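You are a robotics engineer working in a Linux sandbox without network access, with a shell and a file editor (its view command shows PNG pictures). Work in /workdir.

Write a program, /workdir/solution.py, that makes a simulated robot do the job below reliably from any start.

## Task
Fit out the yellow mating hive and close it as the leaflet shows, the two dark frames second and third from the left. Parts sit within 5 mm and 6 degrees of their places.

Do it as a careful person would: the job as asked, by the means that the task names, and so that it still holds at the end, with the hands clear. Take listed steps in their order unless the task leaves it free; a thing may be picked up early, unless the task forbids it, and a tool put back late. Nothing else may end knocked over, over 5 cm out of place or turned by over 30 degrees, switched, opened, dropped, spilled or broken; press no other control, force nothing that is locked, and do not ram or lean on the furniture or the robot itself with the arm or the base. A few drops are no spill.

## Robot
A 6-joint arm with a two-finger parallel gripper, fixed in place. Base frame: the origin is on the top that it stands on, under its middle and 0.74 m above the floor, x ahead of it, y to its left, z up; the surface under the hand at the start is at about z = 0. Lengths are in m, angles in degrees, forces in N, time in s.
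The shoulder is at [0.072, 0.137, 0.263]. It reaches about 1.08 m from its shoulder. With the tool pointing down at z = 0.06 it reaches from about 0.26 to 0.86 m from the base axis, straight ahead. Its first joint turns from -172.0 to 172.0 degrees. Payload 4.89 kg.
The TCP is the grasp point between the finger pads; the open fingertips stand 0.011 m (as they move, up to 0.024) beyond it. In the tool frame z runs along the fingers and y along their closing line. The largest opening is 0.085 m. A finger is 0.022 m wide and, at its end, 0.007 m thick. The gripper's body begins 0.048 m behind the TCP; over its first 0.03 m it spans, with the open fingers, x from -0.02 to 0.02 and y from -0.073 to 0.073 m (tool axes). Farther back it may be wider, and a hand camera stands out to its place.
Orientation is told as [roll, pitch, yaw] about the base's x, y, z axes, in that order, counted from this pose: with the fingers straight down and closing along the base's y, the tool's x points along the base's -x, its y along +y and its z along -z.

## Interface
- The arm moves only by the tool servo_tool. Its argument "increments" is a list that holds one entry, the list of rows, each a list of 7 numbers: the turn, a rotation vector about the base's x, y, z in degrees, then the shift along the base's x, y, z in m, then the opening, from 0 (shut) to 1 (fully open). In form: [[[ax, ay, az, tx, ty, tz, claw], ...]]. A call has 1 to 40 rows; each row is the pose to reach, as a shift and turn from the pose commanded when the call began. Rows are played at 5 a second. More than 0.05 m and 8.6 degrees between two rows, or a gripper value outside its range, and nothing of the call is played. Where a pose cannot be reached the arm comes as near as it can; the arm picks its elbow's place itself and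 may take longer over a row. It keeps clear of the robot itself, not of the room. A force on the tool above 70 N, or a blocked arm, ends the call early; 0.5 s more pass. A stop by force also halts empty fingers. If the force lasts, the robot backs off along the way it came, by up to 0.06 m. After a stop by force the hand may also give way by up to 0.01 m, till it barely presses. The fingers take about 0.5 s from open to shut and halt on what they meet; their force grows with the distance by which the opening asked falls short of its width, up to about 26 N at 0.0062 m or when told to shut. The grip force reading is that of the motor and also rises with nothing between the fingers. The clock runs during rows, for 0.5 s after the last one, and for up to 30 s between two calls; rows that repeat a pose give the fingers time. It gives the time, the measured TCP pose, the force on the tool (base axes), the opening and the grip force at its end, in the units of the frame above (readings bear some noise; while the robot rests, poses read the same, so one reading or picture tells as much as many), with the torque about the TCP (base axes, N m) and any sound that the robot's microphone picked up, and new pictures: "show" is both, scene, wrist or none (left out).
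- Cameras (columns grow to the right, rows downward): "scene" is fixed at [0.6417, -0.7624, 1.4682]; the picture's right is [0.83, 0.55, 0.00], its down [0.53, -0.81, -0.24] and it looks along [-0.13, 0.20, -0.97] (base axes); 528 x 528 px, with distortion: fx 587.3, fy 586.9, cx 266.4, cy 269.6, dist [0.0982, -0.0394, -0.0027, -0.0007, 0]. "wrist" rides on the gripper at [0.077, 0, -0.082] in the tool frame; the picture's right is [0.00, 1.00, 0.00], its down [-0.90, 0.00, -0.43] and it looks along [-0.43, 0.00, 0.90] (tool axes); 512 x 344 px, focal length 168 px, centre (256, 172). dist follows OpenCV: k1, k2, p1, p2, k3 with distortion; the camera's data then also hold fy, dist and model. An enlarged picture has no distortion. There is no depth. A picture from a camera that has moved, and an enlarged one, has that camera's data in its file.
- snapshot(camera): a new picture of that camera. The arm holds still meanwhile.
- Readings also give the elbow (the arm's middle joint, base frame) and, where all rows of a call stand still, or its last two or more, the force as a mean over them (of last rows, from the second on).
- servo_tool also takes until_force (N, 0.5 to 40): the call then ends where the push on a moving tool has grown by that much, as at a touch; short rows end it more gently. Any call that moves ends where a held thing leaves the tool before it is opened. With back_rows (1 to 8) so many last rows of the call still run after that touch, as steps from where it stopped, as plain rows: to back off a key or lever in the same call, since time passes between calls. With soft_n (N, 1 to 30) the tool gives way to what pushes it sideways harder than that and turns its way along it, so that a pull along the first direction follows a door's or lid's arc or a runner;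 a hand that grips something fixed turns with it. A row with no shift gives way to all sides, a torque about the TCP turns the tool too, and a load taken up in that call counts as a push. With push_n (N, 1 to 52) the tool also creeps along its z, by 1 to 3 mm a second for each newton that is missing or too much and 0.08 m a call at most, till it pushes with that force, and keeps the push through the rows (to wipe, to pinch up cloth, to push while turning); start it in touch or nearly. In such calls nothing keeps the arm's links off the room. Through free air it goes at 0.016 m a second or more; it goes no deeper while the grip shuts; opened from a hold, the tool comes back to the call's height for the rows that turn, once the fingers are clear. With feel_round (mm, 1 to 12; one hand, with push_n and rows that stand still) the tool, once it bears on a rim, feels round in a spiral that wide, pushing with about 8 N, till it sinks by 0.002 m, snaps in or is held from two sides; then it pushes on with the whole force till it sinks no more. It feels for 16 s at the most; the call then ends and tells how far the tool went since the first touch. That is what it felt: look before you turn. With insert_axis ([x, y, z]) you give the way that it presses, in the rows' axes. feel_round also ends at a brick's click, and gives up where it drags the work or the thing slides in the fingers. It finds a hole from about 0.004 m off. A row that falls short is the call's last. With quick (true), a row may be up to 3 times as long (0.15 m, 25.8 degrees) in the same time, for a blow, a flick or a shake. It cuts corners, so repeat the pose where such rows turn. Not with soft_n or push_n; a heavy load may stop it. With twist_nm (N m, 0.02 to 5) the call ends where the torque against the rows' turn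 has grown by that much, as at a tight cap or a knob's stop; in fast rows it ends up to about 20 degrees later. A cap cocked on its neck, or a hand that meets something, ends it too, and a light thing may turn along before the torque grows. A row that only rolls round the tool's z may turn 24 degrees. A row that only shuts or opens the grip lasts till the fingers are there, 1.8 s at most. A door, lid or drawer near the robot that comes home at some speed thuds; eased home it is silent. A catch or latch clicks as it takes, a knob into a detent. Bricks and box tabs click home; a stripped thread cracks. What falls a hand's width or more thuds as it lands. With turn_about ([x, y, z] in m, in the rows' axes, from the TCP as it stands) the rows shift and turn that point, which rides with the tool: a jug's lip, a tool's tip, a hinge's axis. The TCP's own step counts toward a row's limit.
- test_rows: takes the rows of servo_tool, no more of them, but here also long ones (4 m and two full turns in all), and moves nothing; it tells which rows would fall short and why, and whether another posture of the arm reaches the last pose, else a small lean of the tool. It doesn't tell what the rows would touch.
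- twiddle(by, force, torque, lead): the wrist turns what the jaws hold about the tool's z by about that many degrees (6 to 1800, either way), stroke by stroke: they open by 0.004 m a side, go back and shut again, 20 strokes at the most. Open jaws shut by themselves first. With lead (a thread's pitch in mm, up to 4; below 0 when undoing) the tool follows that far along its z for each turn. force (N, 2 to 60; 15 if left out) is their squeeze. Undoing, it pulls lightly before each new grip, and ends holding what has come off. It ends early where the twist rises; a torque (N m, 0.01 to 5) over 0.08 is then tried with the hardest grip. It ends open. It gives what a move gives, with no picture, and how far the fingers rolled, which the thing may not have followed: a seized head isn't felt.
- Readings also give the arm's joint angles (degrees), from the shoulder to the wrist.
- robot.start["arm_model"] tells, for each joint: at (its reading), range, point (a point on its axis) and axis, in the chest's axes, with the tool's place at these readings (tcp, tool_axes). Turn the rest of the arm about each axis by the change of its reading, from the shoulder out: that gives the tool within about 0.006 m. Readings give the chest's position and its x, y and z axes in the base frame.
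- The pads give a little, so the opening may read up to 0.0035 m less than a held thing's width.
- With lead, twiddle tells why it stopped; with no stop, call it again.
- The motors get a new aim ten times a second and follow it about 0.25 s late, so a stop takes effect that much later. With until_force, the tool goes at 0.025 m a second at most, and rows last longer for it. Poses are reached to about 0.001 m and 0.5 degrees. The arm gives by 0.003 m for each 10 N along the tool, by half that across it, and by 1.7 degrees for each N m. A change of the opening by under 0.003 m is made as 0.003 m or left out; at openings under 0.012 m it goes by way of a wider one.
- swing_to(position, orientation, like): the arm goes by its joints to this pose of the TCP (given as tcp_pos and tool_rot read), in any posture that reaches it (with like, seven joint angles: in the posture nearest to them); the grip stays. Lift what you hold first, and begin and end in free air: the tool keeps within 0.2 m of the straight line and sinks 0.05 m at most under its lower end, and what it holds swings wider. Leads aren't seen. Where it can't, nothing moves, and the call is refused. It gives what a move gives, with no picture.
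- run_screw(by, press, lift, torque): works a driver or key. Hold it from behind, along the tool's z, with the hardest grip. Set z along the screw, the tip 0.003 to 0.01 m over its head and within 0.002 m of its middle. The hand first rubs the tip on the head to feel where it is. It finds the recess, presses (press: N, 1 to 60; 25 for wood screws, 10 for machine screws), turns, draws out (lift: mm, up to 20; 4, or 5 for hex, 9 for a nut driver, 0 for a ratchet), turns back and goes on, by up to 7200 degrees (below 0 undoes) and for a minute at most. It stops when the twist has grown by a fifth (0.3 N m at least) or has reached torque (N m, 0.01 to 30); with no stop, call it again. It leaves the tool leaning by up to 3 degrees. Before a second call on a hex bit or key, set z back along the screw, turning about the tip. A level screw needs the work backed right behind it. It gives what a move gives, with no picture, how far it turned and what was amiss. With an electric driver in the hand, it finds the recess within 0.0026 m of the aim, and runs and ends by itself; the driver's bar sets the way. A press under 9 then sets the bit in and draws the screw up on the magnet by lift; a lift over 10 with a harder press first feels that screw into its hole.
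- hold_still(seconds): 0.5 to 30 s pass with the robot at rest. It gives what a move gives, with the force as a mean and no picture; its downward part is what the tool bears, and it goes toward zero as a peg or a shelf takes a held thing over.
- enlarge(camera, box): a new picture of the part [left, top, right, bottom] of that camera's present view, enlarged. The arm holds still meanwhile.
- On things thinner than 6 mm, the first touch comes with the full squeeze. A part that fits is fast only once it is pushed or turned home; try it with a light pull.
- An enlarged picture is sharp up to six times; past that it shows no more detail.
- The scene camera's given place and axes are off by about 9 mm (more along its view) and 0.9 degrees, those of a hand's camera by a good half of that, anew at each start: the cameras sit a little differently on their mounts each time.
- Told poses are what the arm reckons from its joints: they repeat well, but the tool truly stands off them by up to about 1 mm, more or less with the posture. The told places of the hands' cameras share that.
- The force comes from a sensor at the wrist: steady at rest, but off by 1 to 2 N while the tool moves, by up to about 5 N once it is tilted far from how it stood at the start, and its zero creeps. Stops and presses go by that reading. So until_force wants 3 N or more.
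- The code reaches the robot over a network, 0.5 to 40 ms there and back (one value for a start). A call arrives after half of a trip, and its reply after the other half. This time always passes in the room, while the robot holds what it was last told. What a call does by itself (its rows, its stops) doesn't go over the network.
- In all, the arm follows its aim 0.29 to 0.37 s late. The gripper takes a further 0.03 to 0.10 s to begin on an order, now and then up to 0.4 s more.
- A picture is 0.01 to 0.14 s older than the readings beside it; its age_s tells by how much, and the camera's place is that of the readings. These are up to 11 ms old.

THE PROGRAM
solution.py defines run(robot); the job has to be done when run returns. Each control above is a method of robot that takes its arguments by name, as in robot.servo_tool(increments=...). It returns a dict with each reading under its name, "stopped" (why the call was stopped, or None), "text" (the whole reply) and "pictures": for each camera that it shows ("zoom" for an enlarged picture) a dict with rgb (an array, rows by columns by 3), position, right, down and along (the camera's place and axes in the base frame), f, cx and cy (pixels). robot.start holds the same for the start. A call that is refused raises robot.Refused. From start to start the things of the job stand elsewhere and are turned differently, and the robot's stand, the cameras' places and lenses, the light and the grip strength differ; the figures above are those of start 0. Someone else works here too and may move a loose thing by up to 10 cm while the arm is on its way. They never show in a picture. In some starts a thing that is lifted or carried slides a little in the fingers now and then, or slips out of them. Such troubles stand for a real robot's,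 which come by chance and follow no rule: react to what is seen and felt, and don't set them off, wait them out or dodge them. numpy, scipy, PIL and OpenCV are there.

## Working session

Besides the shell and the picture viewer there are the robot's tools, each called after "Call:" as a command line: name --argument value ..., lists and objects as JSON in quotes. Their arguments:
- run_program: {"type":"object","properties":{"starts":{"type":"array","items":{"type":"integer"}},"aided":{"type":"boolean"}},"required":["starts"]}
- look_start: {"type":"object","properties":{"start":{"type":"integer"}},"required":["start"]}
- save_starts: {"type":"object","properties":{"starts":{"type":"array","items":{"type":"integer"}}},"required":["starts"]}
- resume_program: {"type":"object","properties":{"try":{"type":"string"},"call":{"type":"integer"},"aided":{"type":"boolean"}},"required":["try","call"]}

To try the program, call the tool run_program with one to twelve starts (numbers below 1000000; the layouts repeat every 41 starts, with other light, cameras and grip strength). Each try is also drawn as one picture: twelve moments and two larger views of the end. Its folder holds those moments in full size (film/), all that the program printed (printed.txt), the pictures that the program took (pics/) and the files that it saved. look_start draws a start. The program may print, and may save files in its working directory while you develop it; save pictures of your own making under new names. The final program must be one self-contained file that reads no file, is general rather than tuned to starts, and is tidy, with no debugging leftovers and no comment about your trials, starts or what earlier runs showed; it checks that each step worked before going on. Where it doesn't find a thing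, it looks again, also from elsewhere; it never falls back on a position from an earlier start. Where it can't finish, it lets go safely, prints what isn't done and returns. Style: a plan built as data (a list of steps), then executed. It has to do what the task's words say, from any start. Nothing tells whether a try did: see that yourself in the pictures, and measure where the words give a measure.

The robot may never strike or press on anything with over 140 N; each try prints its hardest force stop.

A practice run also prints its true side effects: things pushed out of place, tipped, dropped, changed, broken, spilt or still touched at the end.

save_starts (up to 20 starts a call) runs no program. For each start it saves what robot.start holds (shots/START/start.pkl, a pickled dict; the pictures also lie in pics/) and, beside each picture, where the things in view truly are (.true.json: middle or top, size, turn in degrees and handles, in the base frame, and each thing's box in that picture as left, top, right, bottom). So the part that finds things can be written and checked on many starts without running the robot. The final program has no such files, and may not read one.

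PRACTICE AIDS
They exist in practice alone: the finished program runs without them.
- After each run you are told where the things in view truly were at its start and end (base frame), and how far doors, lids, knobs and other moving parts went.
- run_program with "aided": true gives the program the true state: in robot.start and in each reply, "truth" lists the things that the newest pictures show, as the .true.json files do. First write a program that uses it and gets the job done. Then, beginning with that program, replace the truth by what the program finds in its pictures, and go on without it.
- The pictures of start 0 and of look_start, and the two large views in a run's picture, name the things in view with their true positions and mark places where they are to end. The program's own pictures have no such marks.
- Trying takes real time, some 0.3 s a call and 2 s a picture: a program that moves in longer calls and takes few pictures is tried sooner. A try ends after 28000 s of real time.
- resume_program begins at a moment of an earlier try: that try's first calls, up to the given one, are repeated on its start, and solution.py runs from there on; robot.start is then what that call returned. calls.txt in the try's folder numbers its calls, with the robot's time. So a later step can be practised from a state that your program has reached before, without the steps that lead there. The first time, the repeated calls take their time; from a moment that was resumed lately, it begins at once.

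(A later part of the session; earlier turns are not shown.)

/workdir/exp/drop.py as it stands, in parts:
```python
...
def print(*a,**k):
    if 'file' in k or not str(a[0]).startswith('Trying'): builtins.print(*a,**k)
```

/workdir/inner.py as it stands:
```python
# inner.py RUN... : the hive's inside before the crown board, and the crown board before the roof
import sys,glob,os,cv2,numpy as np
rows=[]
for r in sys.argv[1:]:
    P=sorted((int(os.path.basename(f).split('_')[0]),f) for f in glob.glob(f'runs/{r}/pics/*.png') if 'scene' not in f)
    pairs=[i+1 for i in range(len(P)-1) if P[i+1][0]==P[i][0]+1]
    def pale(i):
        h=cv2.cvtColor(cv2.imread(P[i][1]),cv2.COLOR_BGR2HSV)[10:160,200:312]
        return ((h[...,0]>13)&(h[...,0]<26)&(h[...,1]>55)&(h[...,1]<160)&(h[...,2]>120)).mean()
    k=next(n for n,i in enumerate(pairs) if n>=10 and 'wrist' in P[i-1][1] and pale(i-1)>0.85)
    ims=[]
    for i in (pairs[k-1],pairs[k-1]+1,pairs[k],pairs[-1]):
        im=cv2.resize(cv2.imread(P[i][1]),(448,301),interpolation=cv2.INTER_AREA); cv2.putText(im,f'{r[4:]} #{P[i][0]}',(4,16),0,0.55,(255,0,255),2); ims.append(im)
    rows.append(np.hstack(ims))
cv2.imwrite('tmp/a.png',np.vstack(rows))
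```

View /workdir/tmp/a.png

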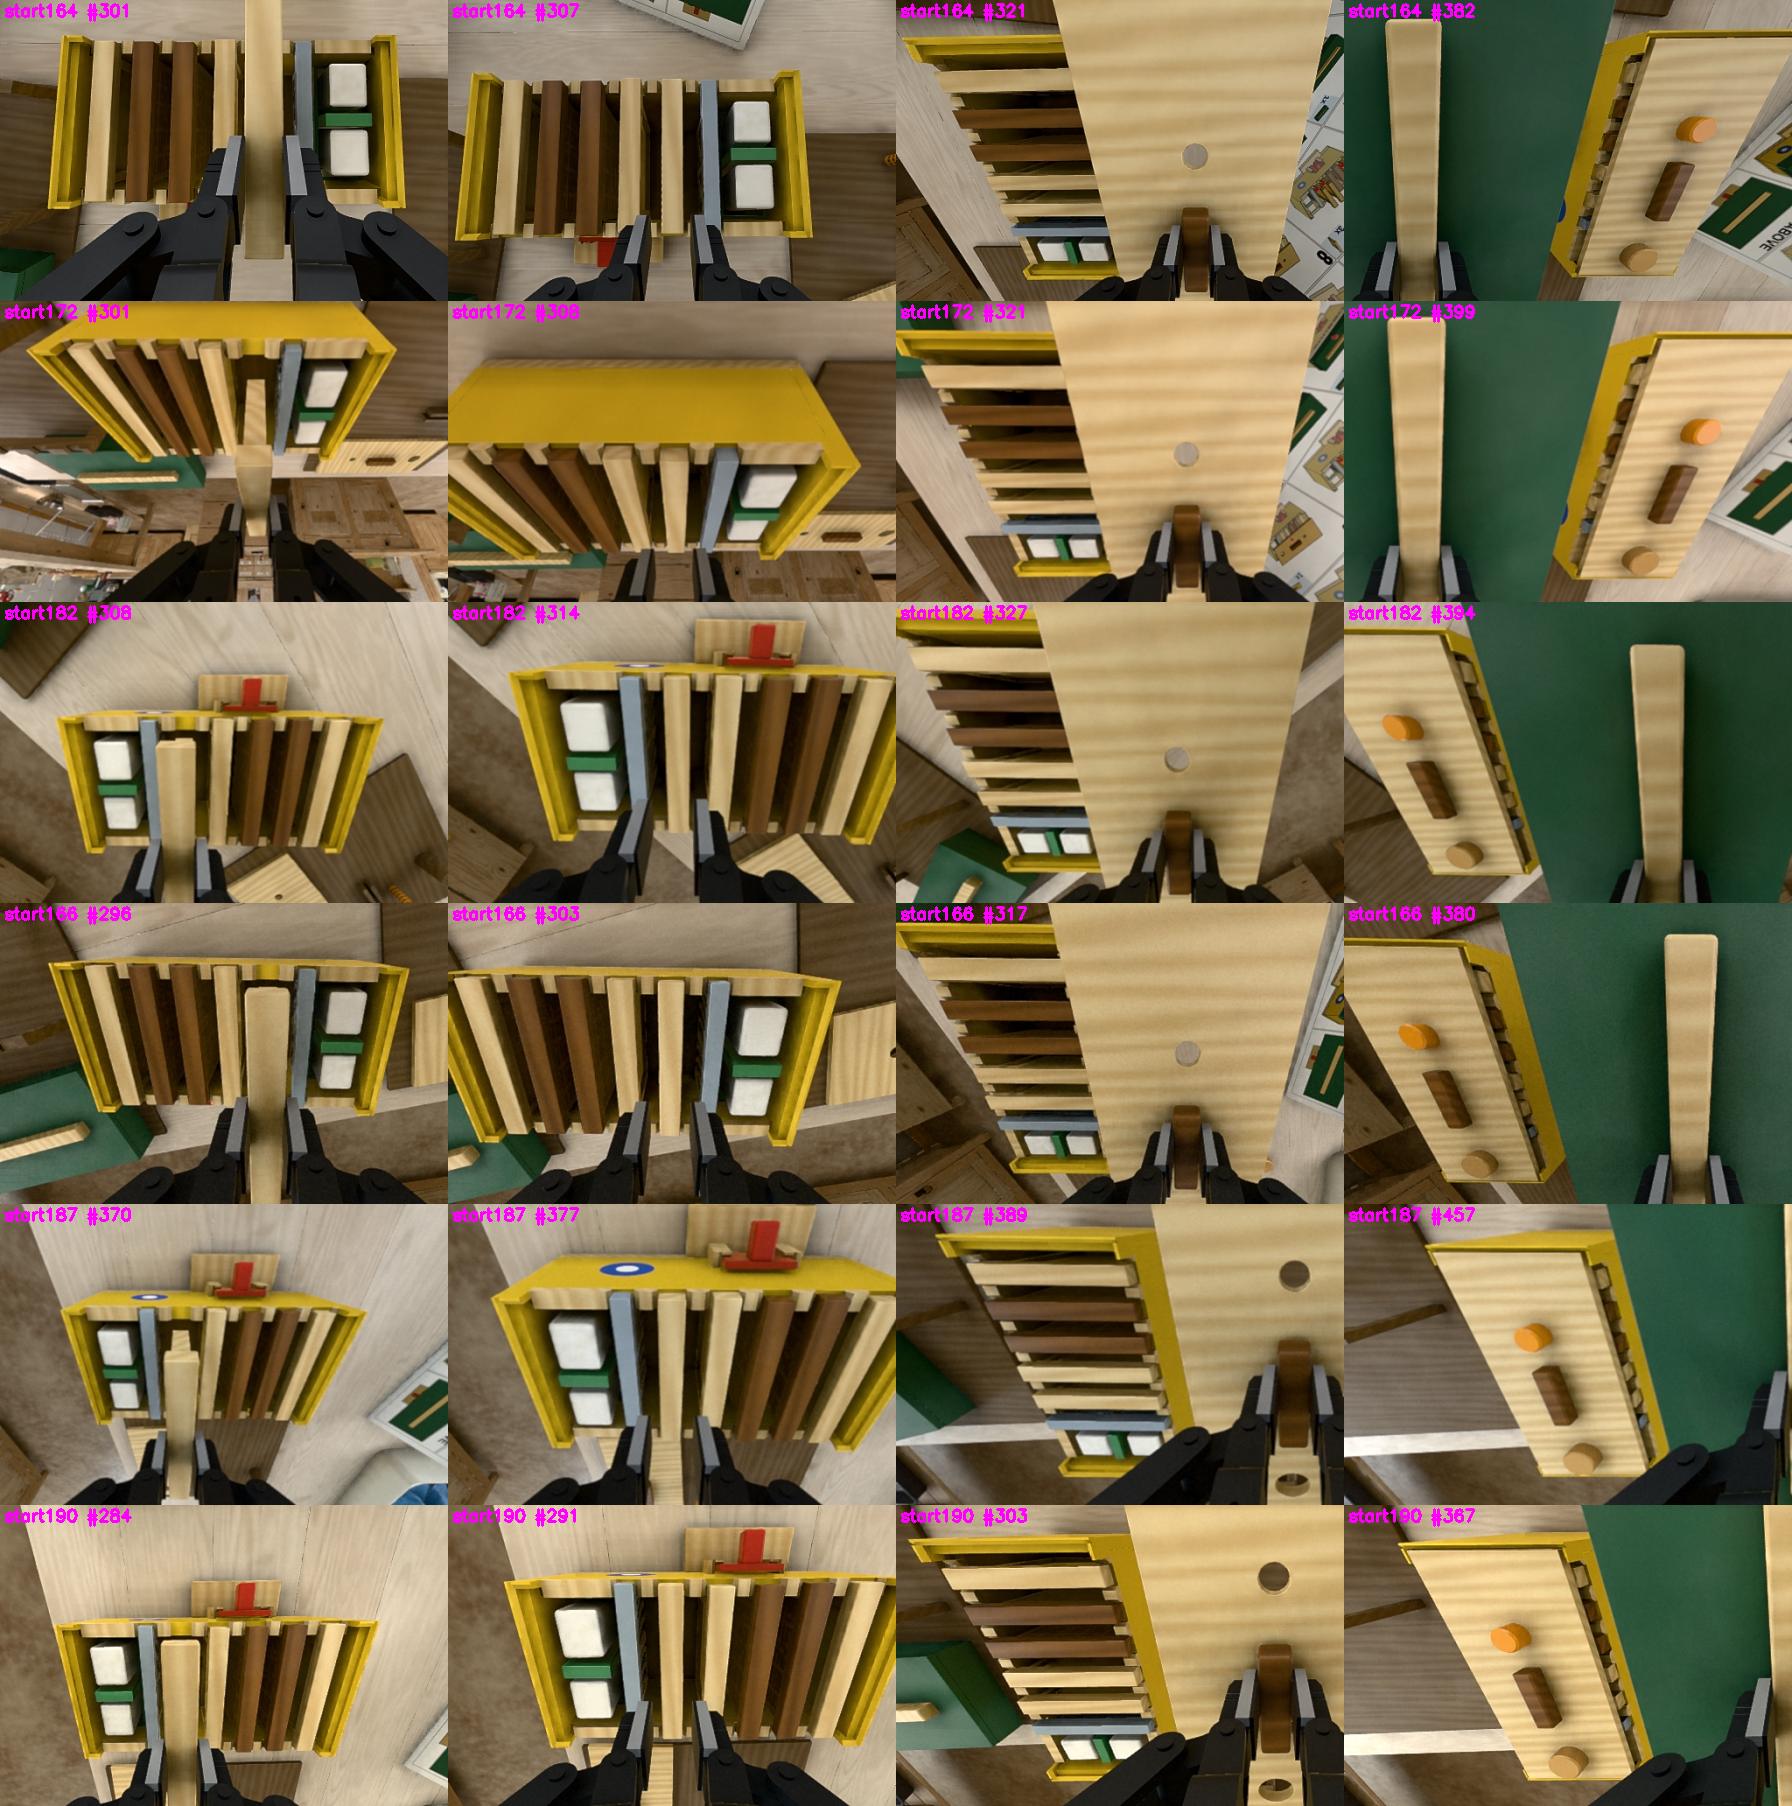

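Call:
run_program --starts '[27,28,29,30,31,32]' --aided false

```text
start 27: the program ran to its end; ended at 896 s after 360 calls; force stops 0; side effects: none; picture: runs/044_start27/film.png
truly, at the start (base frame, m): mating hive body middle [0.6, 0.037, 0.059], turned 111.0 degrees; pale wax frame middle [0.293, -0.238, 0.06], turned 41.0 degrees; dark comb frame middle [0.429, -0.121, 0.06], turned 41.0 degrees; dark comb frame middle [0.327, -0.209, 0.06], turned 41.0 degrees; pale wax frame middle [0.395, -0.15, 0.06], turned 41.0 degrees; pale wax frame middle [0.463, -0.091, 0.06], turned 41.0 degrees; bee candy block middle [0.819, 0.231, 0.053], turned -127.0 degrees; bee candy block middle [0.854, 0.273, 0.053], turned 58.0 degrees; entrance slide middle [0.931, 0.263, 0.014], turned -68.0 degrees; hive feeder middle [0.751, 0.16, 0.056], turned 29.0 degrees; queen excluder middle [0.361, -0.179, 0.057], turned 41.0 degrees; crown board middle [0.95, 0.146, 0.019], turned 45.0 degrees; queen cage middle [0.894, 0.319, 0.037], turned -101.0 degrees; feed hole cork middle [0.669, 0.333, 0.011], turned 42.0 degrees; hive roof middle [0.429, -0.349, 0.039], turned -136.0 degrees; mating hive leaflet middle [0.373, 0.328, 0.133], turned 56.0 degrees
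truly, at the end (base frame, m): mating hive body middle [0.6, 0.038, 0.059], turned 111.0 degrees; pale wax frame middle [0.572, 0.056, 0.068], turned 111.0 degrees; dark comb frame middle [0.604, -0.032, 0.068], turned 111.0 degrees; dark comb frame middle [0.594, -0.001, 0.068], turned 111.0 degrees; pale wax frame middle [0.616, -0.06, 0.068], turned 111.0 degrees; pale wax frame middle [0.583, 0.027, 0.068], turned 111.0 degrees; entrance slide middle [0.668, 0.026, 0.039], turned 111.0 degrees; queen excluder middle [0.562, 0.083, 0.065], turned 111.0 degrees; crown board middle [0.581, 0.032, 0.124], turned 111.0 degrees; queen cage middle [0.599, -0.015, 0.106], turned 173.0 degrees; feed hole cork middle [0.549, 0.116, 0.124], turned 13.0 degrees; hive roof middle [0.581, 0.032, 0.131], turned -69.0 degrees
Trying again: the feeder slipped out.
Trying again: the candy block did not come up.
The hive is fitted out and closed.

start 28: the program ran to its end; ended at 1017 s after 406 calls; force stops 0; side effects: none; picture: runs/044_start28/film.png
truly, at the start (base frame, m): mating hive body middle [0.655, -0.033, 0.059], turned 103.0 degrees; pale wax frame middle [0.286, -0.266, 0.06], turned 45.0 degrees; dark comb frame middle [0.414, -0.14, 0.06], turned 45.0 degrees; dark comb frame middle [0.318, -0.234, 0.06], turned 45.0 degrees; pale wax frame middle [0.382, -0.171, 0.06], turned 45.0 degrees; pale wax frame middle [0.447, -0.108, 0.06], turned 45.0 degrees; bee candy block middle [0.829, 0.084, 0.053], turned -54.0 degrees; bee candy block middle [0.822, 0.202, 0.053], turned 14.0 degrees; entrance slide middle [0.888, 0.301, 0.014], turned -17.0 degrees; hive feeder middle [0.742, 0.198, 0.056], turned 45.0 degrees; queen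 excluder middle [0.35, -0.203, 0.057], turned 45.0 degrees; crown board middle [1.015, 0.197, 0.019], turned 50.0 degrees; queen cage middle [0.781, 0.126, 0.037], turned -25.0 degrees; feed hole cork middle [0.798, 0.425, 0.011], turned 70.0 degrees; hive roof middle [0.499, -0.296, 0.039], turned -131.0 degrees; mating hive leaflet middle [0.308, 0.284, 0.133], turned 47.0 degrees
truly, at the end (base frame, m): mating hive body middle [0.654, -0.032, 0.059], turned 103.0 degrees; entrance slide middle [0.72, -0.053, 0.038], turned 103.0 degrees; hive roof middle [0.635, -0.036, 0.131], turned -77.0 degrees
Trying again: the candy block did not come up.
Trying again: the pale frame did not come up.
The hive is fitted out and closed.

start 29: the program ran to its end; ended at 930 s after 369 calls; force stops 0; side effects: none; picture: runs/044_start29/film.png
truly, at the start (base frame, m): mating hive body middle [0.547, 0.012, 0.059], turned 50.0 degrees; pale wax frame middle [0.255, -0.302, 0.06], turned 48.0 degrees; dark comb frame middle [0.376, -0.168, 0.06], turned 48.0 degrees; dark comb frame middle [0.285, -0.268, 0.06], turned 48.0 degrees; pale wax frame middle [0.346, -0.202, 0.06], turned 48.0 degrees; pale wax frame middle [0.406, -0.135, 0.06], turned 48.0 degrees; bee candy block middle [0.781, 0.213, 0.053], turned 69.0 degrees; bee candy block middle [0.801, 0.15, 0.053], turned 125.0 degrees; entrance slide middle [0.876, 0.201, 0.025], turned -125.0 degrees; hive feeder middle [0.718, 0.14, 0.056], turned 45.0 degrees; queen excluder middle [0.315, -0.235, 0.057], turned 48.0 degrees; crown board middle [0.925, 0.089, 0.019], turned 45.0 degrees; queen cage middle [0.778, 0.061, 0.037], turned -22.0 degrees; feed hole cork middle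 [0.683, 0.349, 0.011], turned -93.0 degrees; hive roof middle [0.46, -0.337, 0.039], turned 48.0 degrees; mating hive leaflet middle [0.32, 0.274, 0.133], turned 56.0 degrees
truly, at the end (base frame, m): mating hive body middle [0.548, 0.013, 0.059], turned 50.0 degrees; entrance slide middle [0.571, -0.052, 0.038], turned 50.0 degrees; hive roof middle [0.533, 0.028, 0.131], turned 50.0 degrees
The hive is fitted out and closed.

start 30: the program ran to its end; ended at 858 s after 338 calls; force stops 0; side effects: none; picture: runs/044_start30/film.png
truly, at the start (base frame, m): mating hive body middle [0.552, 0.017, 0.059], turned 42.0 degrees; pale wax frame middle [0.247, -0.303, 0.06], turned 46.0 degrees; dark comb frame middle [0.372, -0.173, 0.06], turned 46.0 degrees; dark comb frame middle [0.278, -0.271, 0.06], turned 46.0 degrees; pale wax frame middle [0.341, -0.206, 0.06], turned 46.0 degrees; pale wax frame middle [0.403, -0.141, 0.06], turned 46.0 degrees; bee candy block middle [0.744, 0.264, 0.053], turned 160.0 degrees; bee candy block middle [0.928, 0.214, 0.053], turned -111.0 degrees; entrance slide middle [0.868, 0.221, 0.032], turned 45.0 degrees; hive feeder middle [0.749, 0.15, 0.056], turned 164.0 degrees; queen excluder middle [0.309, -0.238, 0.057], turned 46.0 degrees; crown board middle [0.864, 0.047, 0.019], turned 53.0 degrees; queen cage middle [0.815, 0.23, 0.037], turned -60.0 degrees; feed hole cork middle [0.829, 0.348, 0.019], turned -154.0 degrees; hive roof middle [0.451, -0.344, 0.039], turned 46.0 degrees; mating hive leaflet middle [0.328, 0.327, 0.133], turned 49.0 degrees
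truly, at the end (base frame, m): mating hive body middle [0.553, 0.018, 0.059], turned 42.0 degrees; pale wax frame middle [0.561, 0.051, 0.068], turned 42.0 degrees; dark comb frame middle [0.49, -0.012, 0.068], turned 42.0 degrees; dark comb frame middle [0.513, 0.009, 0.068], turned 42.0 degrees; pale wax frame middle [0.537, 0.029, 0.068], turned 42.0 degrees; pale wax frame middle [0.468, -0.032, 0.068], turned 42.0 degrees; entrance slide middle [0.566, -0.049, 0.038], turned 42.0 degrees; queen excluder middle [0.582, 0.071, 0.065], turned 42.0 degrees; crown board middle [0.54, 0.033, 0.124], turned 42.0 degrees; queen cage middle [0.502, -0.001, 0.106], turned -133.0 degrees; feed hole cork middle [0.606, 0.093, 0.124], turned -139.0 degrees; hive roof middle [0.54, 0.033, 0.131], turned 41.0 degrees
The hive is fitted out and closed.

start 31: the program ran to its end; ended at 873 s after 335 calls; force stops 0; side effects: none; picture: runs/044_start31/film.png
truly, at the start (base frame, m): mating hive body middle [0.634, -0.054, 0.059], turned -53.0 degrees; pale wax frame middle [0.268, -0.278, 0.06], turned 48.0 degrees; dark comb frame middle [0.388, -0.144, 0.06], turned 48.0 degrees; dark comb frame middle [0.298, -0.245, 0.06], turned 48.0 degrees; pale wax frame middle [0.358, -0.177, 0.06], turned 48.0 degrees; pale wax frame middle [0.417, -0.11, 0.06], turned 48.0 degrees; bee candy block middle [0.771, 0.186, 0.053], turned -179.0 degrees; bee candy block middle [0.785, 0.116, 0.053], turned 67.0 degrees; entrance slide middle [0.868, 0.221, 0.032], turned 45.0 degrees; hive feeder middle [0.707, 0.163, 0.056], turned 45.0 degrees; queen excluder middle [0.328, -0.211, 0.057], turned 48.0 degrees; crown board middle [0.914, 0.111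, 0.019], turned 45.0 degrees; queen cage middle [0.825, 0.289, 0.037], turned 68.0 degrees; feed hole cork middle [0.628, 0.229, 0.011], turned 39.0 degrees; hive roof middle [0.418, -0.398, 0.038], turned 55.0 degrees; blue t-shirt middle [0.588, 0.622, 0.037], its own corners (two of the hem, then the upper outer ends) [[0.63, 0.643, 0.005], [0.595, 0.601, 0.005], [0.532, 0.539, 0.005], [0.584, 0.691, 0.005]], the middle of its top edge [0.566, 0.602, 0.061], 19% lying open
truly, at the end (base frame, m): mating hive body middle [0.636, -0.057, 0.059], turned -54.0 degrees; entrance slide middle [0.567, -0.064, 0.038], turned -54.0 degrees; hive roof middle [0.651, -0.046, 0.131], turned 126.0 degrees
The hive is fitted out and closed.

start 32: the program ran to its end; ended at 948 s after 376 calls; force stops 0; side effects: none; picture: runs/044_start32/film.png
truly, at the start (base frame, m): mating hive body middle [0.569, -0.003, 0.059], turned 148.0 degrees; pale wax frame middle [0.25, -0.282, 0.06], turned 39.0 degrees; dark comb frame middle [0.39, -0.169, 0.06], turned 39.0 degrees; dark comb frame middle [0.285, -0.254, 0.06], turned 39.0 degrees; pale wax frame middle [0.355, -0.197, 0.06], turned 39.0 degrees; pale wax frame middle [0.425, -0.141, 0.06], turned 39.0 degrees; bee candy block middle [0.77, 0.081, 0.053], turned 161.0 degrees; bee candy block middle [0.836, 0.039, 0.053], turned 71.0 degrees; entrance slide middle [0.83, 0.221, 0.025], turned 142.0 degrees; hive feeder middle [0.722, 0.157, 0.056], turned 133.0 degrees; queen excluder middle [0.32, -0.225, 0.057], turned 39.0 degrees; crown board middle [0.978, 0.158, 0.019], turned 54.0 degrees; queen cage middle [0.789, 0.339, 0.037], turned 63.0 degrees; feed hole cork middle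 [0.867, 0.427, 0.011], turned 162.0 degrees; hive roof middle [0.447, -0.348, 0.039], turned 39.0 degrees; blue t-shirt middle [0.588, 0.622, 0.037], its own corners (two of the hem, then the upper outer ends) [[0.63, 0.643, 0.005], [0.595, 0.601, 0.005], [0.532, 0.539, 0.005], [0.584, 0.691, 0.005]], the middle of its top edge [0.566, 0.602, 0.061], 19% lying open
truly, at the end (base frame, m): mating hive body middle [0.568, -0.003, 0.059], turned 148.0 degrees; pale wax frame middle [0.64, -0.071, 0.068], turned 148.0 degrees; dark comb frame middle [0.587, -0.038, 0.068], turned 147.0 degrees; dark comb frame middle [0.614, -0.055, 0.068], turned 148.0 degrees; pale wax frame middle [0.561, -0.021, 0.068], turned 148.0 degrees; pale wax frame middle [0.534, -0.005, 0.068], turned 148.0 degrees; entrance slide middle [0.63, 0.029, 0.039], turned 148.0 degrees; queen excluder middle [0.51, 0.013, 0.065], turned 148.0 degrees; crown board middle [0.558, -0.019, 0.124], turned 148.0 degrees; queen cage middle [0.6, -0.046, 0.106], turned -19.0 degrees; feed hole cork middle [0.481, 0.029, 0.124], turned -135.0 degrees; hive roof middle [0.557, -0.019, 0.131], turned 148.0 degrees
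Trying again: the hand met something on its way to the entrance slide.
The hive is fitted out and closed.
```

```bash
cd /workdir && python inner.py 044_start27 044_start28 044_start29 044_start30 044_start31 044_start32; cat runs/044_start*/printed.txt
```

```text
Trying again: the feeder slipped out.
Trying again: the candy block did not come up.
The hive is fitted out and closed.
Trying again: the candy block did not come up.
Trying again: the pale frame did not come up.
The hive is fitted out and closed.
The hive is fitted out and closed.
The hive is fitted out and closed.
The hive is fitted out and closed.
Trying again: the hand met something on its way to the entrance slide.
The hive is fitted out and closed.Traceback (most recent call last):
  File "/workdir/inner.py", line 10, in <module>
    k=next(n for n,i in enumerate(pairs) if n>=10 and 'wrist' in P[i-1][1] and pale(i-1)>0.85)
StopIteration
```

```bash
cd /workdir && cat inner.py && ls | head -100
```

```text
# inner.py RUN... : the hive's inside before the crown board, and the crown board before the roof
import sys,glob,os,cv2,numpy as np
rows=[]
for r in sys.argv[1:]:
    P=sorted((int(os.path.basename(f).split('_')[0]),f) for f in glob.glob(f'runs/{r}/pics/*.png') if 'scene' not in f)
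    pairs=[i+1 for i in range(len(P)-1) if P[i+1][0]==P[i][0]+1]
    def pale(i):
        h=cv2.cvtColor(cv2.imread(P[i][1]),cv2.COLOR_BGR2HSV)[10:160,200:312]
        return ((h[...,0]>13)&(h[...,0]<26)&(h[...,1]>55)&(h[...,1]<160)&(h[...,2]>120)).mean()
    k=next(n for n,i in enumerate(pairs) if n>=10 and 'wrist' in P[i-1][1] and pale(i-1)>0.85)
    ims=[]
    for i in (pairs[k-1],pairs[k-1]+1,pairs[k],pairs[-1]):
        im=cv2.resize(cv2.imread(P[i][1]),(448,301),interpolation=cv2.INTER_AREA); cv2.putText(im,f'{r[4:]} #{P[i][0]}',(4,16),0,0.55,(255,0,255),2); ims.append(im)
    rows.append(np.hstack(ims))
cv2.imwrite('tmp/a.png',np.vstack(rows))
build.py
dev.py
dv.py
ed.py
ev.sh
ev2.sh
exp
inner.py
lg.sh
lgn.sh
lib.py
m1.py
m10.py
m2.py
m3.py
m4.py
m5.py
m6.py
m7.py
m8.py
m9.py
mfit.py
mk.sh
mock.py
mock2.py
mock2_lib.py
mock3.py
mont.py
pics
rel.sh
resume.py
runs
shots
solution.py
src
start0
t1.py
t10.py
t11.py
t12.py
t13.py
t14.py
t15.py
t16.py
t17.py
t18.py
t19.py
t2.py
t20.py
t21.py
t22.py
t23.py
t24.py
t25.py
t26.py
t27.py
t28.py
t29.py
t3.py
t30.py
t31.py
t32.py
t33.py
t34.py
t35.py
t36.py
t37.py
t38.py
t39.py
t4.py
t40.py
t41.py
t42.py
t43.py
t44.py
t45.py
t46.py
t47.py
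t48.py
t49.py
t5.py
t50.py
t51.py
t52.py
t53.py
t54.py
t55.py
t56.py
t57.py
t58.py
t59.py
t6.py
t60.py
t61.py
t62.py
t63.py
t64.py
t65.py
t66.py
t67.py
```

```bash
cd /workdir && cat > inner2.py <<'EOF'
import sys,glob,os,cv2,numpy as np
for r in sys.argv[1:]:
    P=sorted((int(os.path.basename(f).split('_')[0]),f) for f in glob.glob(f'runs/{r}/pics/*.png') if 'scene' not in f)
    pairs=[i+1 for i in range(len(P)-1) if P[i+1][0]==P[i][0]+1]
    def pale(i):
        h=cv2.cvtColor(cv2.imread(P[i][1]),cv2.COLOR_BGR2HSV)[10:160,200:312]
        return ((h[...,0]>13)&(h[...,0]<26)&(h[...,1]>55)&(h[...,1]<160)&(h[...,2]>120)).mean()
    print(r,len(P),[(n,P[i][0],round(pale(i-1),2)) for n,i in enumerate(pairs)])
EOF
python inner2.py 044_start27 044_start28 044_start29 044_start30 044_start31 044_start32; ls runs/044_start27; cmp solution.py tmp/solution_043.py && echo same
```

```text
044_start27 133 [(0, 70, np.float64(0.07)), (1, 93, np.float64(0.11)), (2, 114, np.float64(0.02)), (3, 121, np.float64(0.0)), (4, 137, np.float64(0.22)), (5, 152, np.float64(0.01)), (6, 197, np.float64(0.17)), (7, 224, np.float64(0.1)), (8, 242, np.float64(0.08)), (9, 262, np.float64(0.05)), (10, 281, np.float64(0.37)), (11, 301, np.float64(0.31)), (12, 320, np.float64(0.52)), (13, 323, np.float64(0.52)), (14, 342, np.float64(0.99)), (15, 361, np.float64(0.72)), (16, 379, np.float64(0.71)), (17, 397, np.float64(0.23))]
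044_start28 141 [(0, 89, np.float64(0.13)), (1, 112, np.float64(0.24)), (2, 134, np.float64(0.0)), (3, 179, np.float64(0.01)), (4, 199, np.float64(0.19)), (5, 225, np.float64(0.09)), (6, 244, np.float64(0.07)), (7, 263, np.float64(0.06)), (8, 308, np.float64(0.45)), (9, 328, np.float64(0.34)), (10, 347, np.float64(0.57)), (11, 367, np.float64(0.99)), (12, 386, np.float64(0.37)), (13, 410, np.float64(0.79)), (14, 428, np.float64(0.27))]
044_start29 123 [(0, 87, np.float64(0.08)), (1, 109, np.float64(0.45)), (2, 131, np.float64(0.0)), (3, 152, np.float64(0.01)), (4, 173, np.float64(0.16)), (5, 200, np.float64(0.14)), (6, 219, np.float64(0.08)), (7, 240, np.float64(0.07)), (8, 262, np.float64(0.41)), (9, 282, np.float64(0.34)), (10, 303, np.float64(0.45)), (11, 323, np.float64(1.0)), (12, 343, np.float64(0.69)), (13, 349, np.float64(0.7)), (14, 368, np.float64(0.8)), (15, 388, np.float64(0.26))]
044_start30 117 [(0, 103, np.float64(0.29)), (1, 123, np.float64(0.15)), (2, 143, np.float64(0.16)), (3, 163, np.float64(0.19)), (4, 190, np.float64(0.25)), (5, 211, np.float64(0.15)), (6, 233, np.float64(0.09)), (7, 255, np.float64(0.42)), (8, 276, np.float64(0.34)), (9, 296, np.float64(0.52)), (10, 316, np.float64(0.99)), (11, 337, np.float64(0.78)), (12, 356, np.float64(0.79)), (13, 375, np.float64(0.23))]
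044_start31 115 [(0, 86, np.float64(0.46)), (1, 107, np.float64(0.07)), (2, 128, np.float64(0.17)), (3, 150, np.float64(0.0)), (4, 178, np.float64(0.17)), (5, 198, np.float64(0.08)), (6, 218, np.float64(0.08)), (7, 239, np.float64(0.43)), (8, 258, np.float64(0.36)), (9, 278, np.float64(0.51)), (10, 297, np.float64(0.99)), (11, 317, np.float64(0.69)), (12, 335, np.float64(0.8)), (13, 353, np.float64(0.22))]
044_start32 133 [(0, 116, np.float64(0.18)), (1, 151, np.float64(0.35)), (2, 172, np.float64(0.0)), (3, 192, np.float64(0.16)), (4, 212, np.float64(0.15)), (5, 239, np.float64(0.1)), (6, 258, np.float64(0.07)), (7, 277, np.float64(0.07)), (8, 296, np.float64(0.39)), (9, 315, np.float64(0.34)), (10, 334, np.float64(0.46)), (11, 356, np.float64(0.79)), (12, 376, np.float64(0.55)), (13, 393, np.float64(0.79)), (14, 411, np.float64(0.25))]
calls.txt
film
film.png
pics
printed.txt
solution.py
same
```

```bash
cd /workdir && sed -i "s/'wrist' in P\[i-1\]\[1\] and pale(i-1)>0.85/pale(i-1)>0.75/" inner.py && python inner.py 044_start27 044_start28 044_start29 && cp tmp/a.png tmp/a1.png && python inner.py 044_start30 044_start31 044_start32 && cp tmp/a.png tmp/a2.png
```

```text
(no output)
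```

View /workdir/tmp/a1.png

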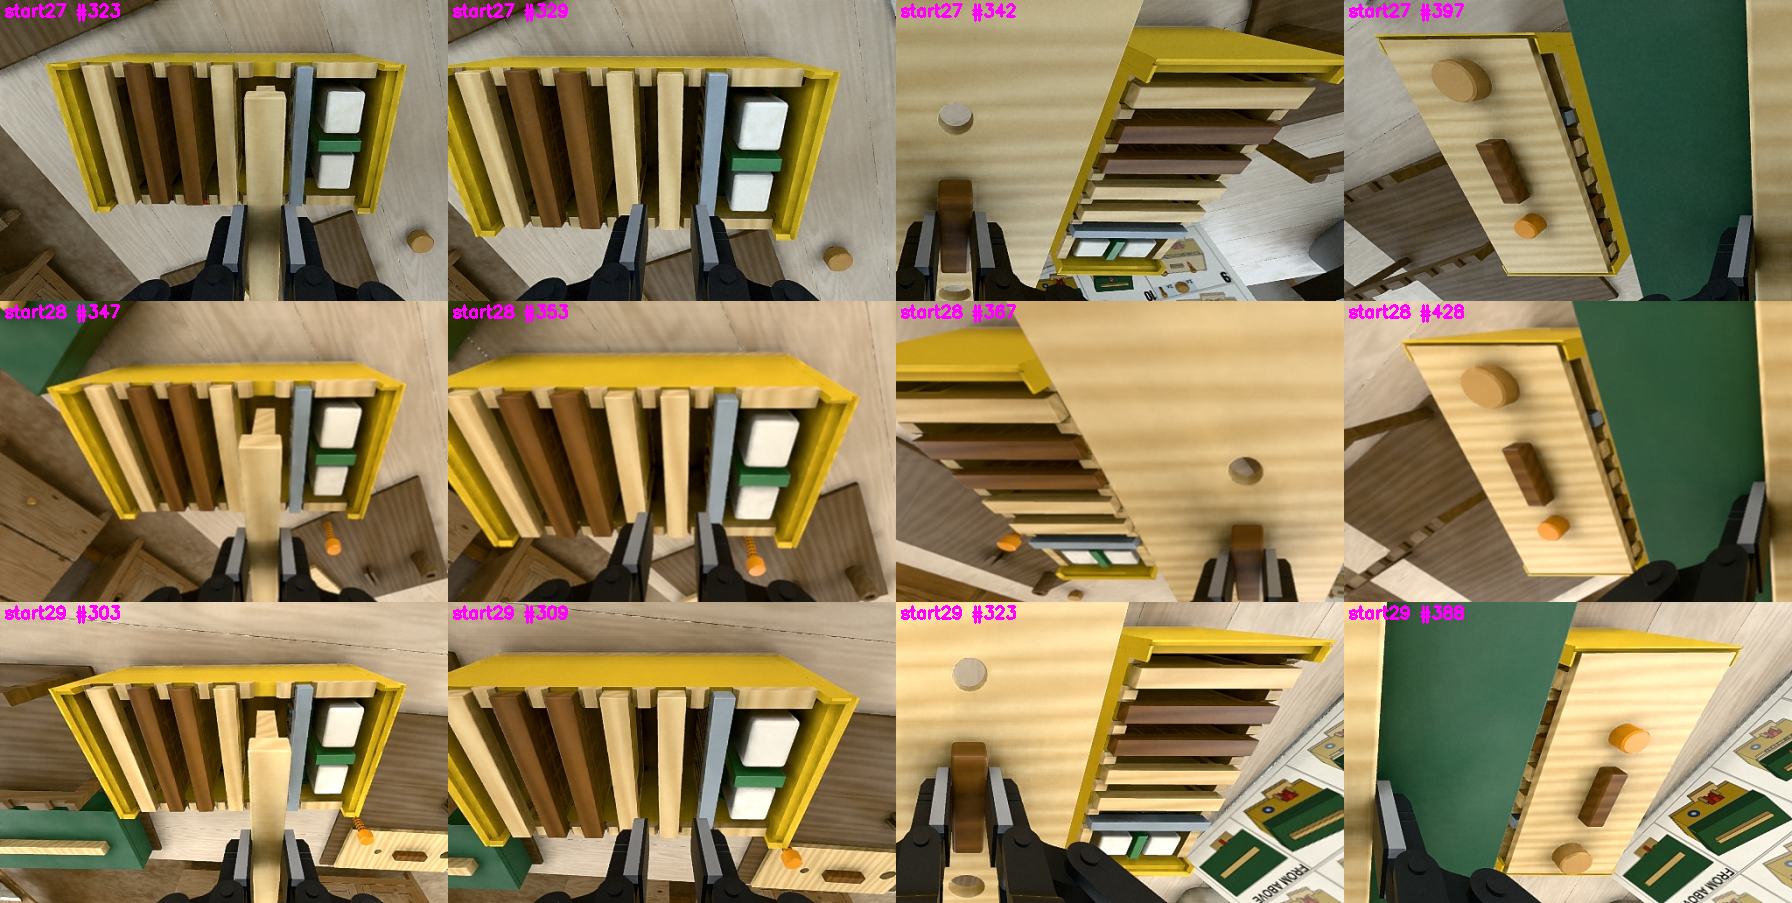

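View /workdir/tmp/a2.png

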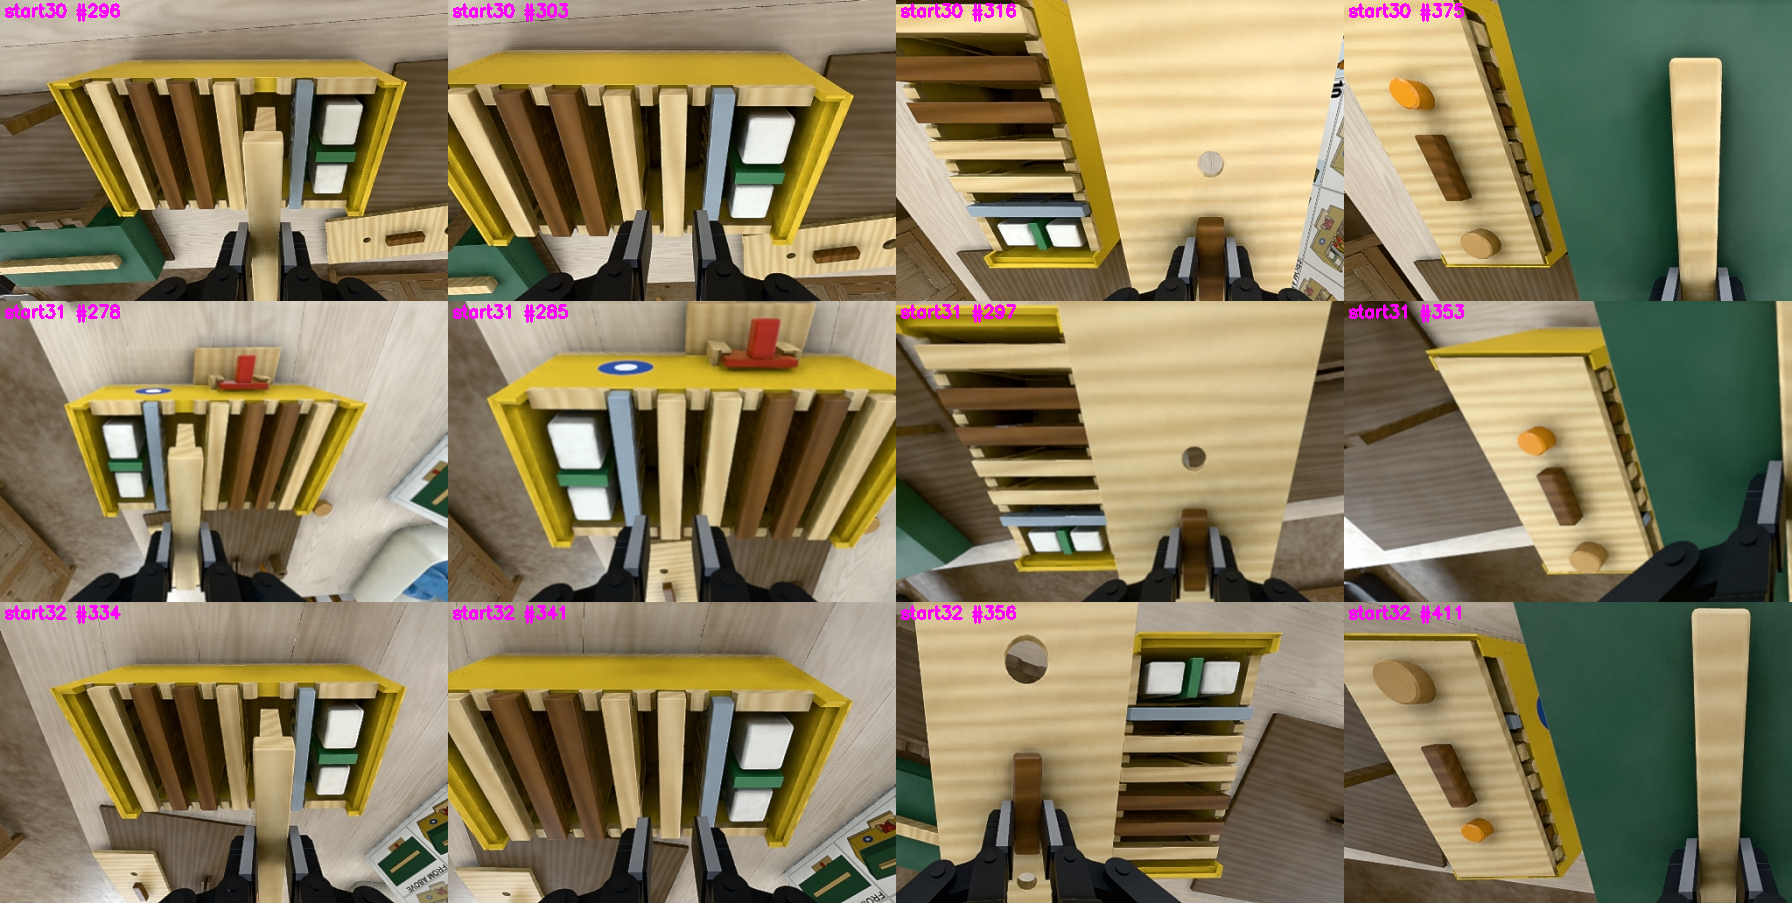

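Call:
run_program --starts '[33,34,35,36,37,38]' --aided false

```text
start 33: the program ran to its end; ended at 901 s after 361 calls; force stops 0; side effects: none; picture: runs/045_start33/film.png
truly, at the start (base frame, m): mating hive body middle [0.584, -0.017, 0.059], turned -19.0 degrees; pale wax frame middle [0.251, -0.288, 0.06], turned 47.0 degrees; dark comb frame middle [0.374, -0.156, 0.06], turned 47.0 degrees; dark comb frame middle [0.282, -0.255, 0.06], turned 47.0 degrees; pale wax frame middle [0.343, -0.189, 0.06], turned 47.0 degrees; pale wax frame middle [0.405, -0.124, 0.06], turned 47.0 degrees; bee candy block middle [0.812, 0.23, 0.053], turned -152.0 degrees; bee candy block middle [0.812, 0.147, 0.053], turned 21.0 degrees; entrance slide middle [0.79, 0.336, 0.009], turned -116.0 degrees; hive feeder middle [0.705, 0.155, 0.056], turned 45.0 degrees; queen excluder middle [0.313, -0.222, 0.057], turned 47.0 degrees; crown board middle [0.913, 0.104, 0.019], turned 45.0 degrees; queen cage middle [0.724, 0.207, 0.037], turned -85.0 degrees; feed hole cork middle [0.684, 0.322, 0.011], turned -144.0 degrees; hive roof middle [0.456, -0.326, 0.039], turned 47.0 degrees; mating hive leaflet middle [0.292, 0.252, 0.133], turned 50.0 degrees
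truly, at the end (base frame, m): mating hive body middle [0.585, -0.017, 0.059], turned -19.0 degrees; entrance slide middle [0.532, -0.062, 0.038], turned -19.0 degrees; hive roof middle [0.591, 0.001, 0.131], turned 161.0 degrees
The hive is fitted out and closed.

start 34: the program ran to its end; ended at 922 s after 359 calls; force stops 0; side effects: none; picture: runs/045_start34/film.png
truly, at the start (base frame, m): mating hive body middle [0.565, 0.035, 0.059], turned 139.0 degrees; pale wax frame middle [0.257, -0.291, 0.06], turned 45.0 degrees; dark comb frame middle [0.384, -0.162, 0.06], turned 45.0 degrees; dark comb frame middle [0.289, -0.259, 0.06], turned 45.0 degrees; pale wax frame middle [0.352, -0.195, 0.06], turned 45.0 degrees; pale wax frame middle [0.415, -0.13, 0.06], turned 45.0 degrees; bee candy block middle [0.756, 0.232, 0.053], turned -105.0 degrees; bee candy block middle [0.825, 0.144, 0.053], turned 8.0 degrees; entrance slide middle [0.903, 0.251, 0.014], turned -117.0 degrees; hive feeder middle [0.72, 0.146, 0.056], turned 48.0 degrees; queen excluder middle [0.321, -0.227, 0.057], turned 45.0 degrees; crown board middle [0.93, 0.106, 0.019], turned 48.0 degrees; queen cage middle [0.822, 0.247, 0.037], turned 43.0 degrees; feed hole cork middle [0.764, 0.4, 0.011], turned -67.0 degrees; hive roof middle [0.509, -0.304, 0.038], turned 46.0 degrees; mating hive leaflet middle [0.297, 0.257, 0.133], turned 48.0 degrees
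truly, at the end (base frame, m): mating hive body middle [0.563, 0.037, 0.059], turned 139.0 degrees; entrance slide middle [0.628, 0.058, 0.038], turned 139.0 degrees; hive roof middle [0.551, 0.022, 0.131], turned 139.0 degrees
The hive is fitted out and closed.

start 35: the program ran to its end; ended at 927 s after 356 calls; force stops 0; side effects: none; picture: runs/045_start35/film.png
truly, at the start (base frame, m): mating hive body middle [0.612, -0.032, 0.059], turned 167.0 degrees; pale wax frame middle [0.246, -0.291, 0.06], turned 48.0 degrees; dark comb frame middle [0.367, -0.158, 0.06], turned 48.0 degrees; dark comb frame middle [0.276, -0.258, 0.06], turned 48.0 degrees; pale wax frame middle [0.337, -0.191, 0.06], turned 48.0 degrees; pale wax frame middle [0.397, -0.124, 0.06], turned 48.0 degrees; bee candy block middle [0.724, 0.245, 0.053], turned 29.0 degrees; bee candy block middle [0.706, 0.179, 0.053], turned -164.0 degrees; entrance slide middle [0.849, 0.253, 0.014], turned 55.0 degrees; hive feeder middle [0.756, 0.112, 0.056], turned 93.0 degrees; queen excluder middle [0.307, -0.224, 0.057], turned 48.0 degrees; crown board middle [0.925, 0.103, 0.019], turned 42.0 degrees; queen cage middle [0.776, 0.273, 0.037], turned -20.0 degrees; feed hole cork middle [0.779, 0.395, 0.011], turned 30.0 degrees; hive roof middle [0.41, -0.368, 0.039], turned 45.0 degrees; mating hive leaflet middle [0.32, 0.337, 0.133], turned 44.0 degrees
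truly, at the end (base frame, m): mating hive body middle [0.609, -0.032, 0.059], turned 167.0 degrees; pale wax frame middle [0.698, -0.073, 0.068], turned 167.0 degrees; dark comb frame middle [0.669, -0.067, 0.068], turned 167.0 degrees; dark comb frame middle [0.639, -0.059, 0.068], turned 167.0 degrees; pale wax frame middle [0.578, -0.045, 0.068], turned 167.0 degrees; pale wax frame middle [0.609, -0.05, 0.068], turned -13.0 degrees; entrance slide middle [0.657, 0.018, 0.038], turned 167.0 degrees; queen excluder middle [0.549, -0.038, 0.065], turned 167.0 degrees; crown board middle [0.605, -0.05, 0.124], turned 167.0 degrees; queen cage middle [0.654, -0.062, 0.106], turned -68.0 degrees; feed hole cork middle [0.517, -0.03, 0.124], turned -32.0 degrees; hive roof middle [0.603, -0.05, 0.131], turned 167.0 degrees
Trying again: the dark frame did not come up.
The hive is fitted out and closed.

start 36: the program ran to its end; ended at 7 s after 3 calls; force stops 0; side effects: none; picture: runs/045_start36/film.png
truly, at the start (base frame, m): mating hive body middle [0.567, 0.02, 0.059], turned 149.0 degrees; pale wax frame middle [0.245, -0.296, 0.06], turned 42.0 degrees; dark comb frame middle [0.378, -0.174, 0.06], turned 42.0 degrees; dark comb frame middle [0.278, -0.266, 0.06], turned 42.0 degrees; pale wax frame middle [0.345, -0.205, 0.06], turned 42.0 degrees; pale wax frame middle [0.411, -0.144, 0.06], turned 42.0 degrees; bee candy block middle [0.688, 0.201, 0.053], turned -152.0 degrees; bee candy block middle [0.833, 0.171, 0.053], turned -9.0 degrees; entrance slide middle [0.871, 0.229, 0.032], turned 41.0 degrees; hive feeder middle [0.736, 0.134, 0.056], turned -34.0 degrees; queen excluder middle [0.312, -0.235, 0.057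], turned 42.0 degrees; crown board middle [0.91, 0.117, 0.019], turned 41.0 degrees; queen cage middle [0.794, 0.347, 0.037], turned 26.0 degrees; feed hole cork middle [0.89, 0.306, 0.019], turned 125.0 degrees; hive roof middle [0.446, -0.35, 0.039], turned 42.0 degrees; frame board middle [0.389, -0.287, 0.049], turned 42.0 degrees
truly, at the end (base frame, m): mating hive body middle [0.567, 0.02, 0.059], turned 149.0 degrees; pale wax frame middle [0.245, -0.296, 0.06], turned 42.0 degrees; dark comb frame middle [0.378, -0.174, 0.06], turned 42.0 degrees; dark comb frame middle [0.278, -0.266, 0.06], turned 42.0 degrees; pale wax frame middle [0.345, -0.205, 0.06], turned 42.0 degrees; pale wax frame middle [0.411, -0.144, 0.06], turned 42.0 degrees; bee candy block middle [0.688, 0.201, 0.053], turned -152.0 degrees; bee candy block middle [0.833, 0.171, 0.053], turned -9.0 degrees; entrance slide middle [0.871, 0.229, 0.032], turned 41.0 degrees; hive feeder middle [0.736, 0.134, 0.056], turned -34.0 degrees; queen excluder middle [0.312, -0.235, 0.057], turned 42.0 degrees; crown board middle [0.91, 0.117, 0.019], turned 41.0 degrees; queen cage middle [0.794, 0.347, 0.037], turned 26.0 degrees; feed hole cork middle [0.89, 0.306, 0.019], turned 125.0 degrees; hive roof middle [0.446, -0.35, 0.039], turned 42.0 degrees
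Stopped: min() iterable argument is empty. Not done: find the hive and its parts; make room for the arm; take stock; put the entrance slide in its guides; stand the feeder at the right end; put a candy block in the feeder's front half; put a candy block in the feeder's back half; see that the feeder has kept its place; hang the excluder beside the feeder; hang a dark frame second from the left; hang a dark frame third from the left; hang a pale frame first from the left; hang a pale frame fourth from the left; hang a pale frame fifth from the left; lay the crown board on, its big hole over the feeder; put the cork in the big hole; hang the queen cage in the small hole; put the roof on.

start 37: the program ran to its end; ended at 876 s after 339 calls; force stops 0; side effects: none; picture: runs/045_start37/film.png
truly, at the start (base frame, m): mating hive body middle [0.686, -0.027, 0.059], turned 145.0 degrees; pale wax frame middle [0.298, -0.27, 0.06], turned 50.0 degrees; dark comb frame middle [0.414, -0.132, 0.06], turned 50.0 degrees; dark comb frame middle [0.327, -0.235, 0.06], turned 50.0 degrees; pale wax frame middle [0.385, -0.167, 0.06], turned 50.0 degrees; pale wax frame middle [0.444, -0.098, 0.06], turned 50.0 degrees; bee candy block middle [0.859, 0.051, 0.053], turned 134.0 degrees; bee candy block middle [0.835, 0.199, 0.053], turned -127.0 degrees; entrance slide middle [0.896, 0.282, 0.025], turned 3.0 degrees; hive feeder middle [0.743, 0.201, 0.056], turned 44.0 degrees; queen excluder middle [0.356, -0.201, 0.057], turned 50.0 degrees; crown board middle [0.975, 0.163, 0.019], turned 55.0 degrees; queen cage middle [0.804, 0.343, 0.037], turned 72.0 degrees; feed hole cork middle [0.849, 0.391, 0.019], turned 103.0 degrees; hive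 roof middle [0.504, -0.297, 0.039], turned 50.0 degrees; mating hive leaflet middle [0.326, 0.279, 0.133], turned 49.0 degrees
truly, at the end (base frame, m): mating hive body middle [0.682, -0.025, 0.059], turned 145.0 degrees; entrance slide middle [0.745, 0.004, 0.038], turned 145.0 degrees; hive roof middle [0.671, -0.041, 0.131], turned 145.0 degrees
The hive is fitted out and closed.

start 38: the program ran to its end; ended at 961 s after 376 calls; force stops 0; side effects: none; picture: runs/045_start38/film.png
truly, at the start (base frame, m): mating hive body middle [0.641, 0.015, 0.059], turned -117.0 degrees; pale wax frame middle [0.262, -0.208, 0.06], turned 42.0 degrees; dark comb frame middle [0.396, -0.088, 0.06], turned 42.0 degrees; dark comb frame middle [0.296, -0.178, 0.06], turned 42.0 degrees; pale wax frame middle [0.363, -0.118, 0.06], turned 42.0 degrees; pale wax frame middle [0.43, -0.057, 0.06], turned 42.0 degrees; bee candy block middle [0.724, 0.349, 0.053], turned 146.0 degrees; bee candy block middle [0.811, 0.12, 0.053], turned 32.0 degrees; entrance slide middle [0.824, 0.22, 0.014], turned 50.0 degrees; hive feeder middle [0.707, 0.233, 0.056], turned 45.0 degrees; queen excluder middle [0.329, -0.148, 0.057], turned 42.0 degrees; crown board middle [0.962, 0.214, 0.019], turned 56.0 degrees; queen cage middle [0.74, 0.296, 0.037], turned -103.0 degrees; feed hole cork middle [0.935, 0.441, 0.011], turned 69.0 degrees; hive roof middle [0.463, -0.263, 0.039], turned 42.0 degrees; feeder board middle [0.845, 0.251, 0.027], turned 45.0 degrees
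truly, at the end (base frame, m): mating hive body middle [0.639, 0.012, 0.059], turned -117.0 degrees; entrance slide middle [0.602, 0.071, 0.039], turned -117.0 degrees; hive roof middle [0.657, 0.003, 0.131], turned 63.0 degrees
The hive is fitted out and closed.
```

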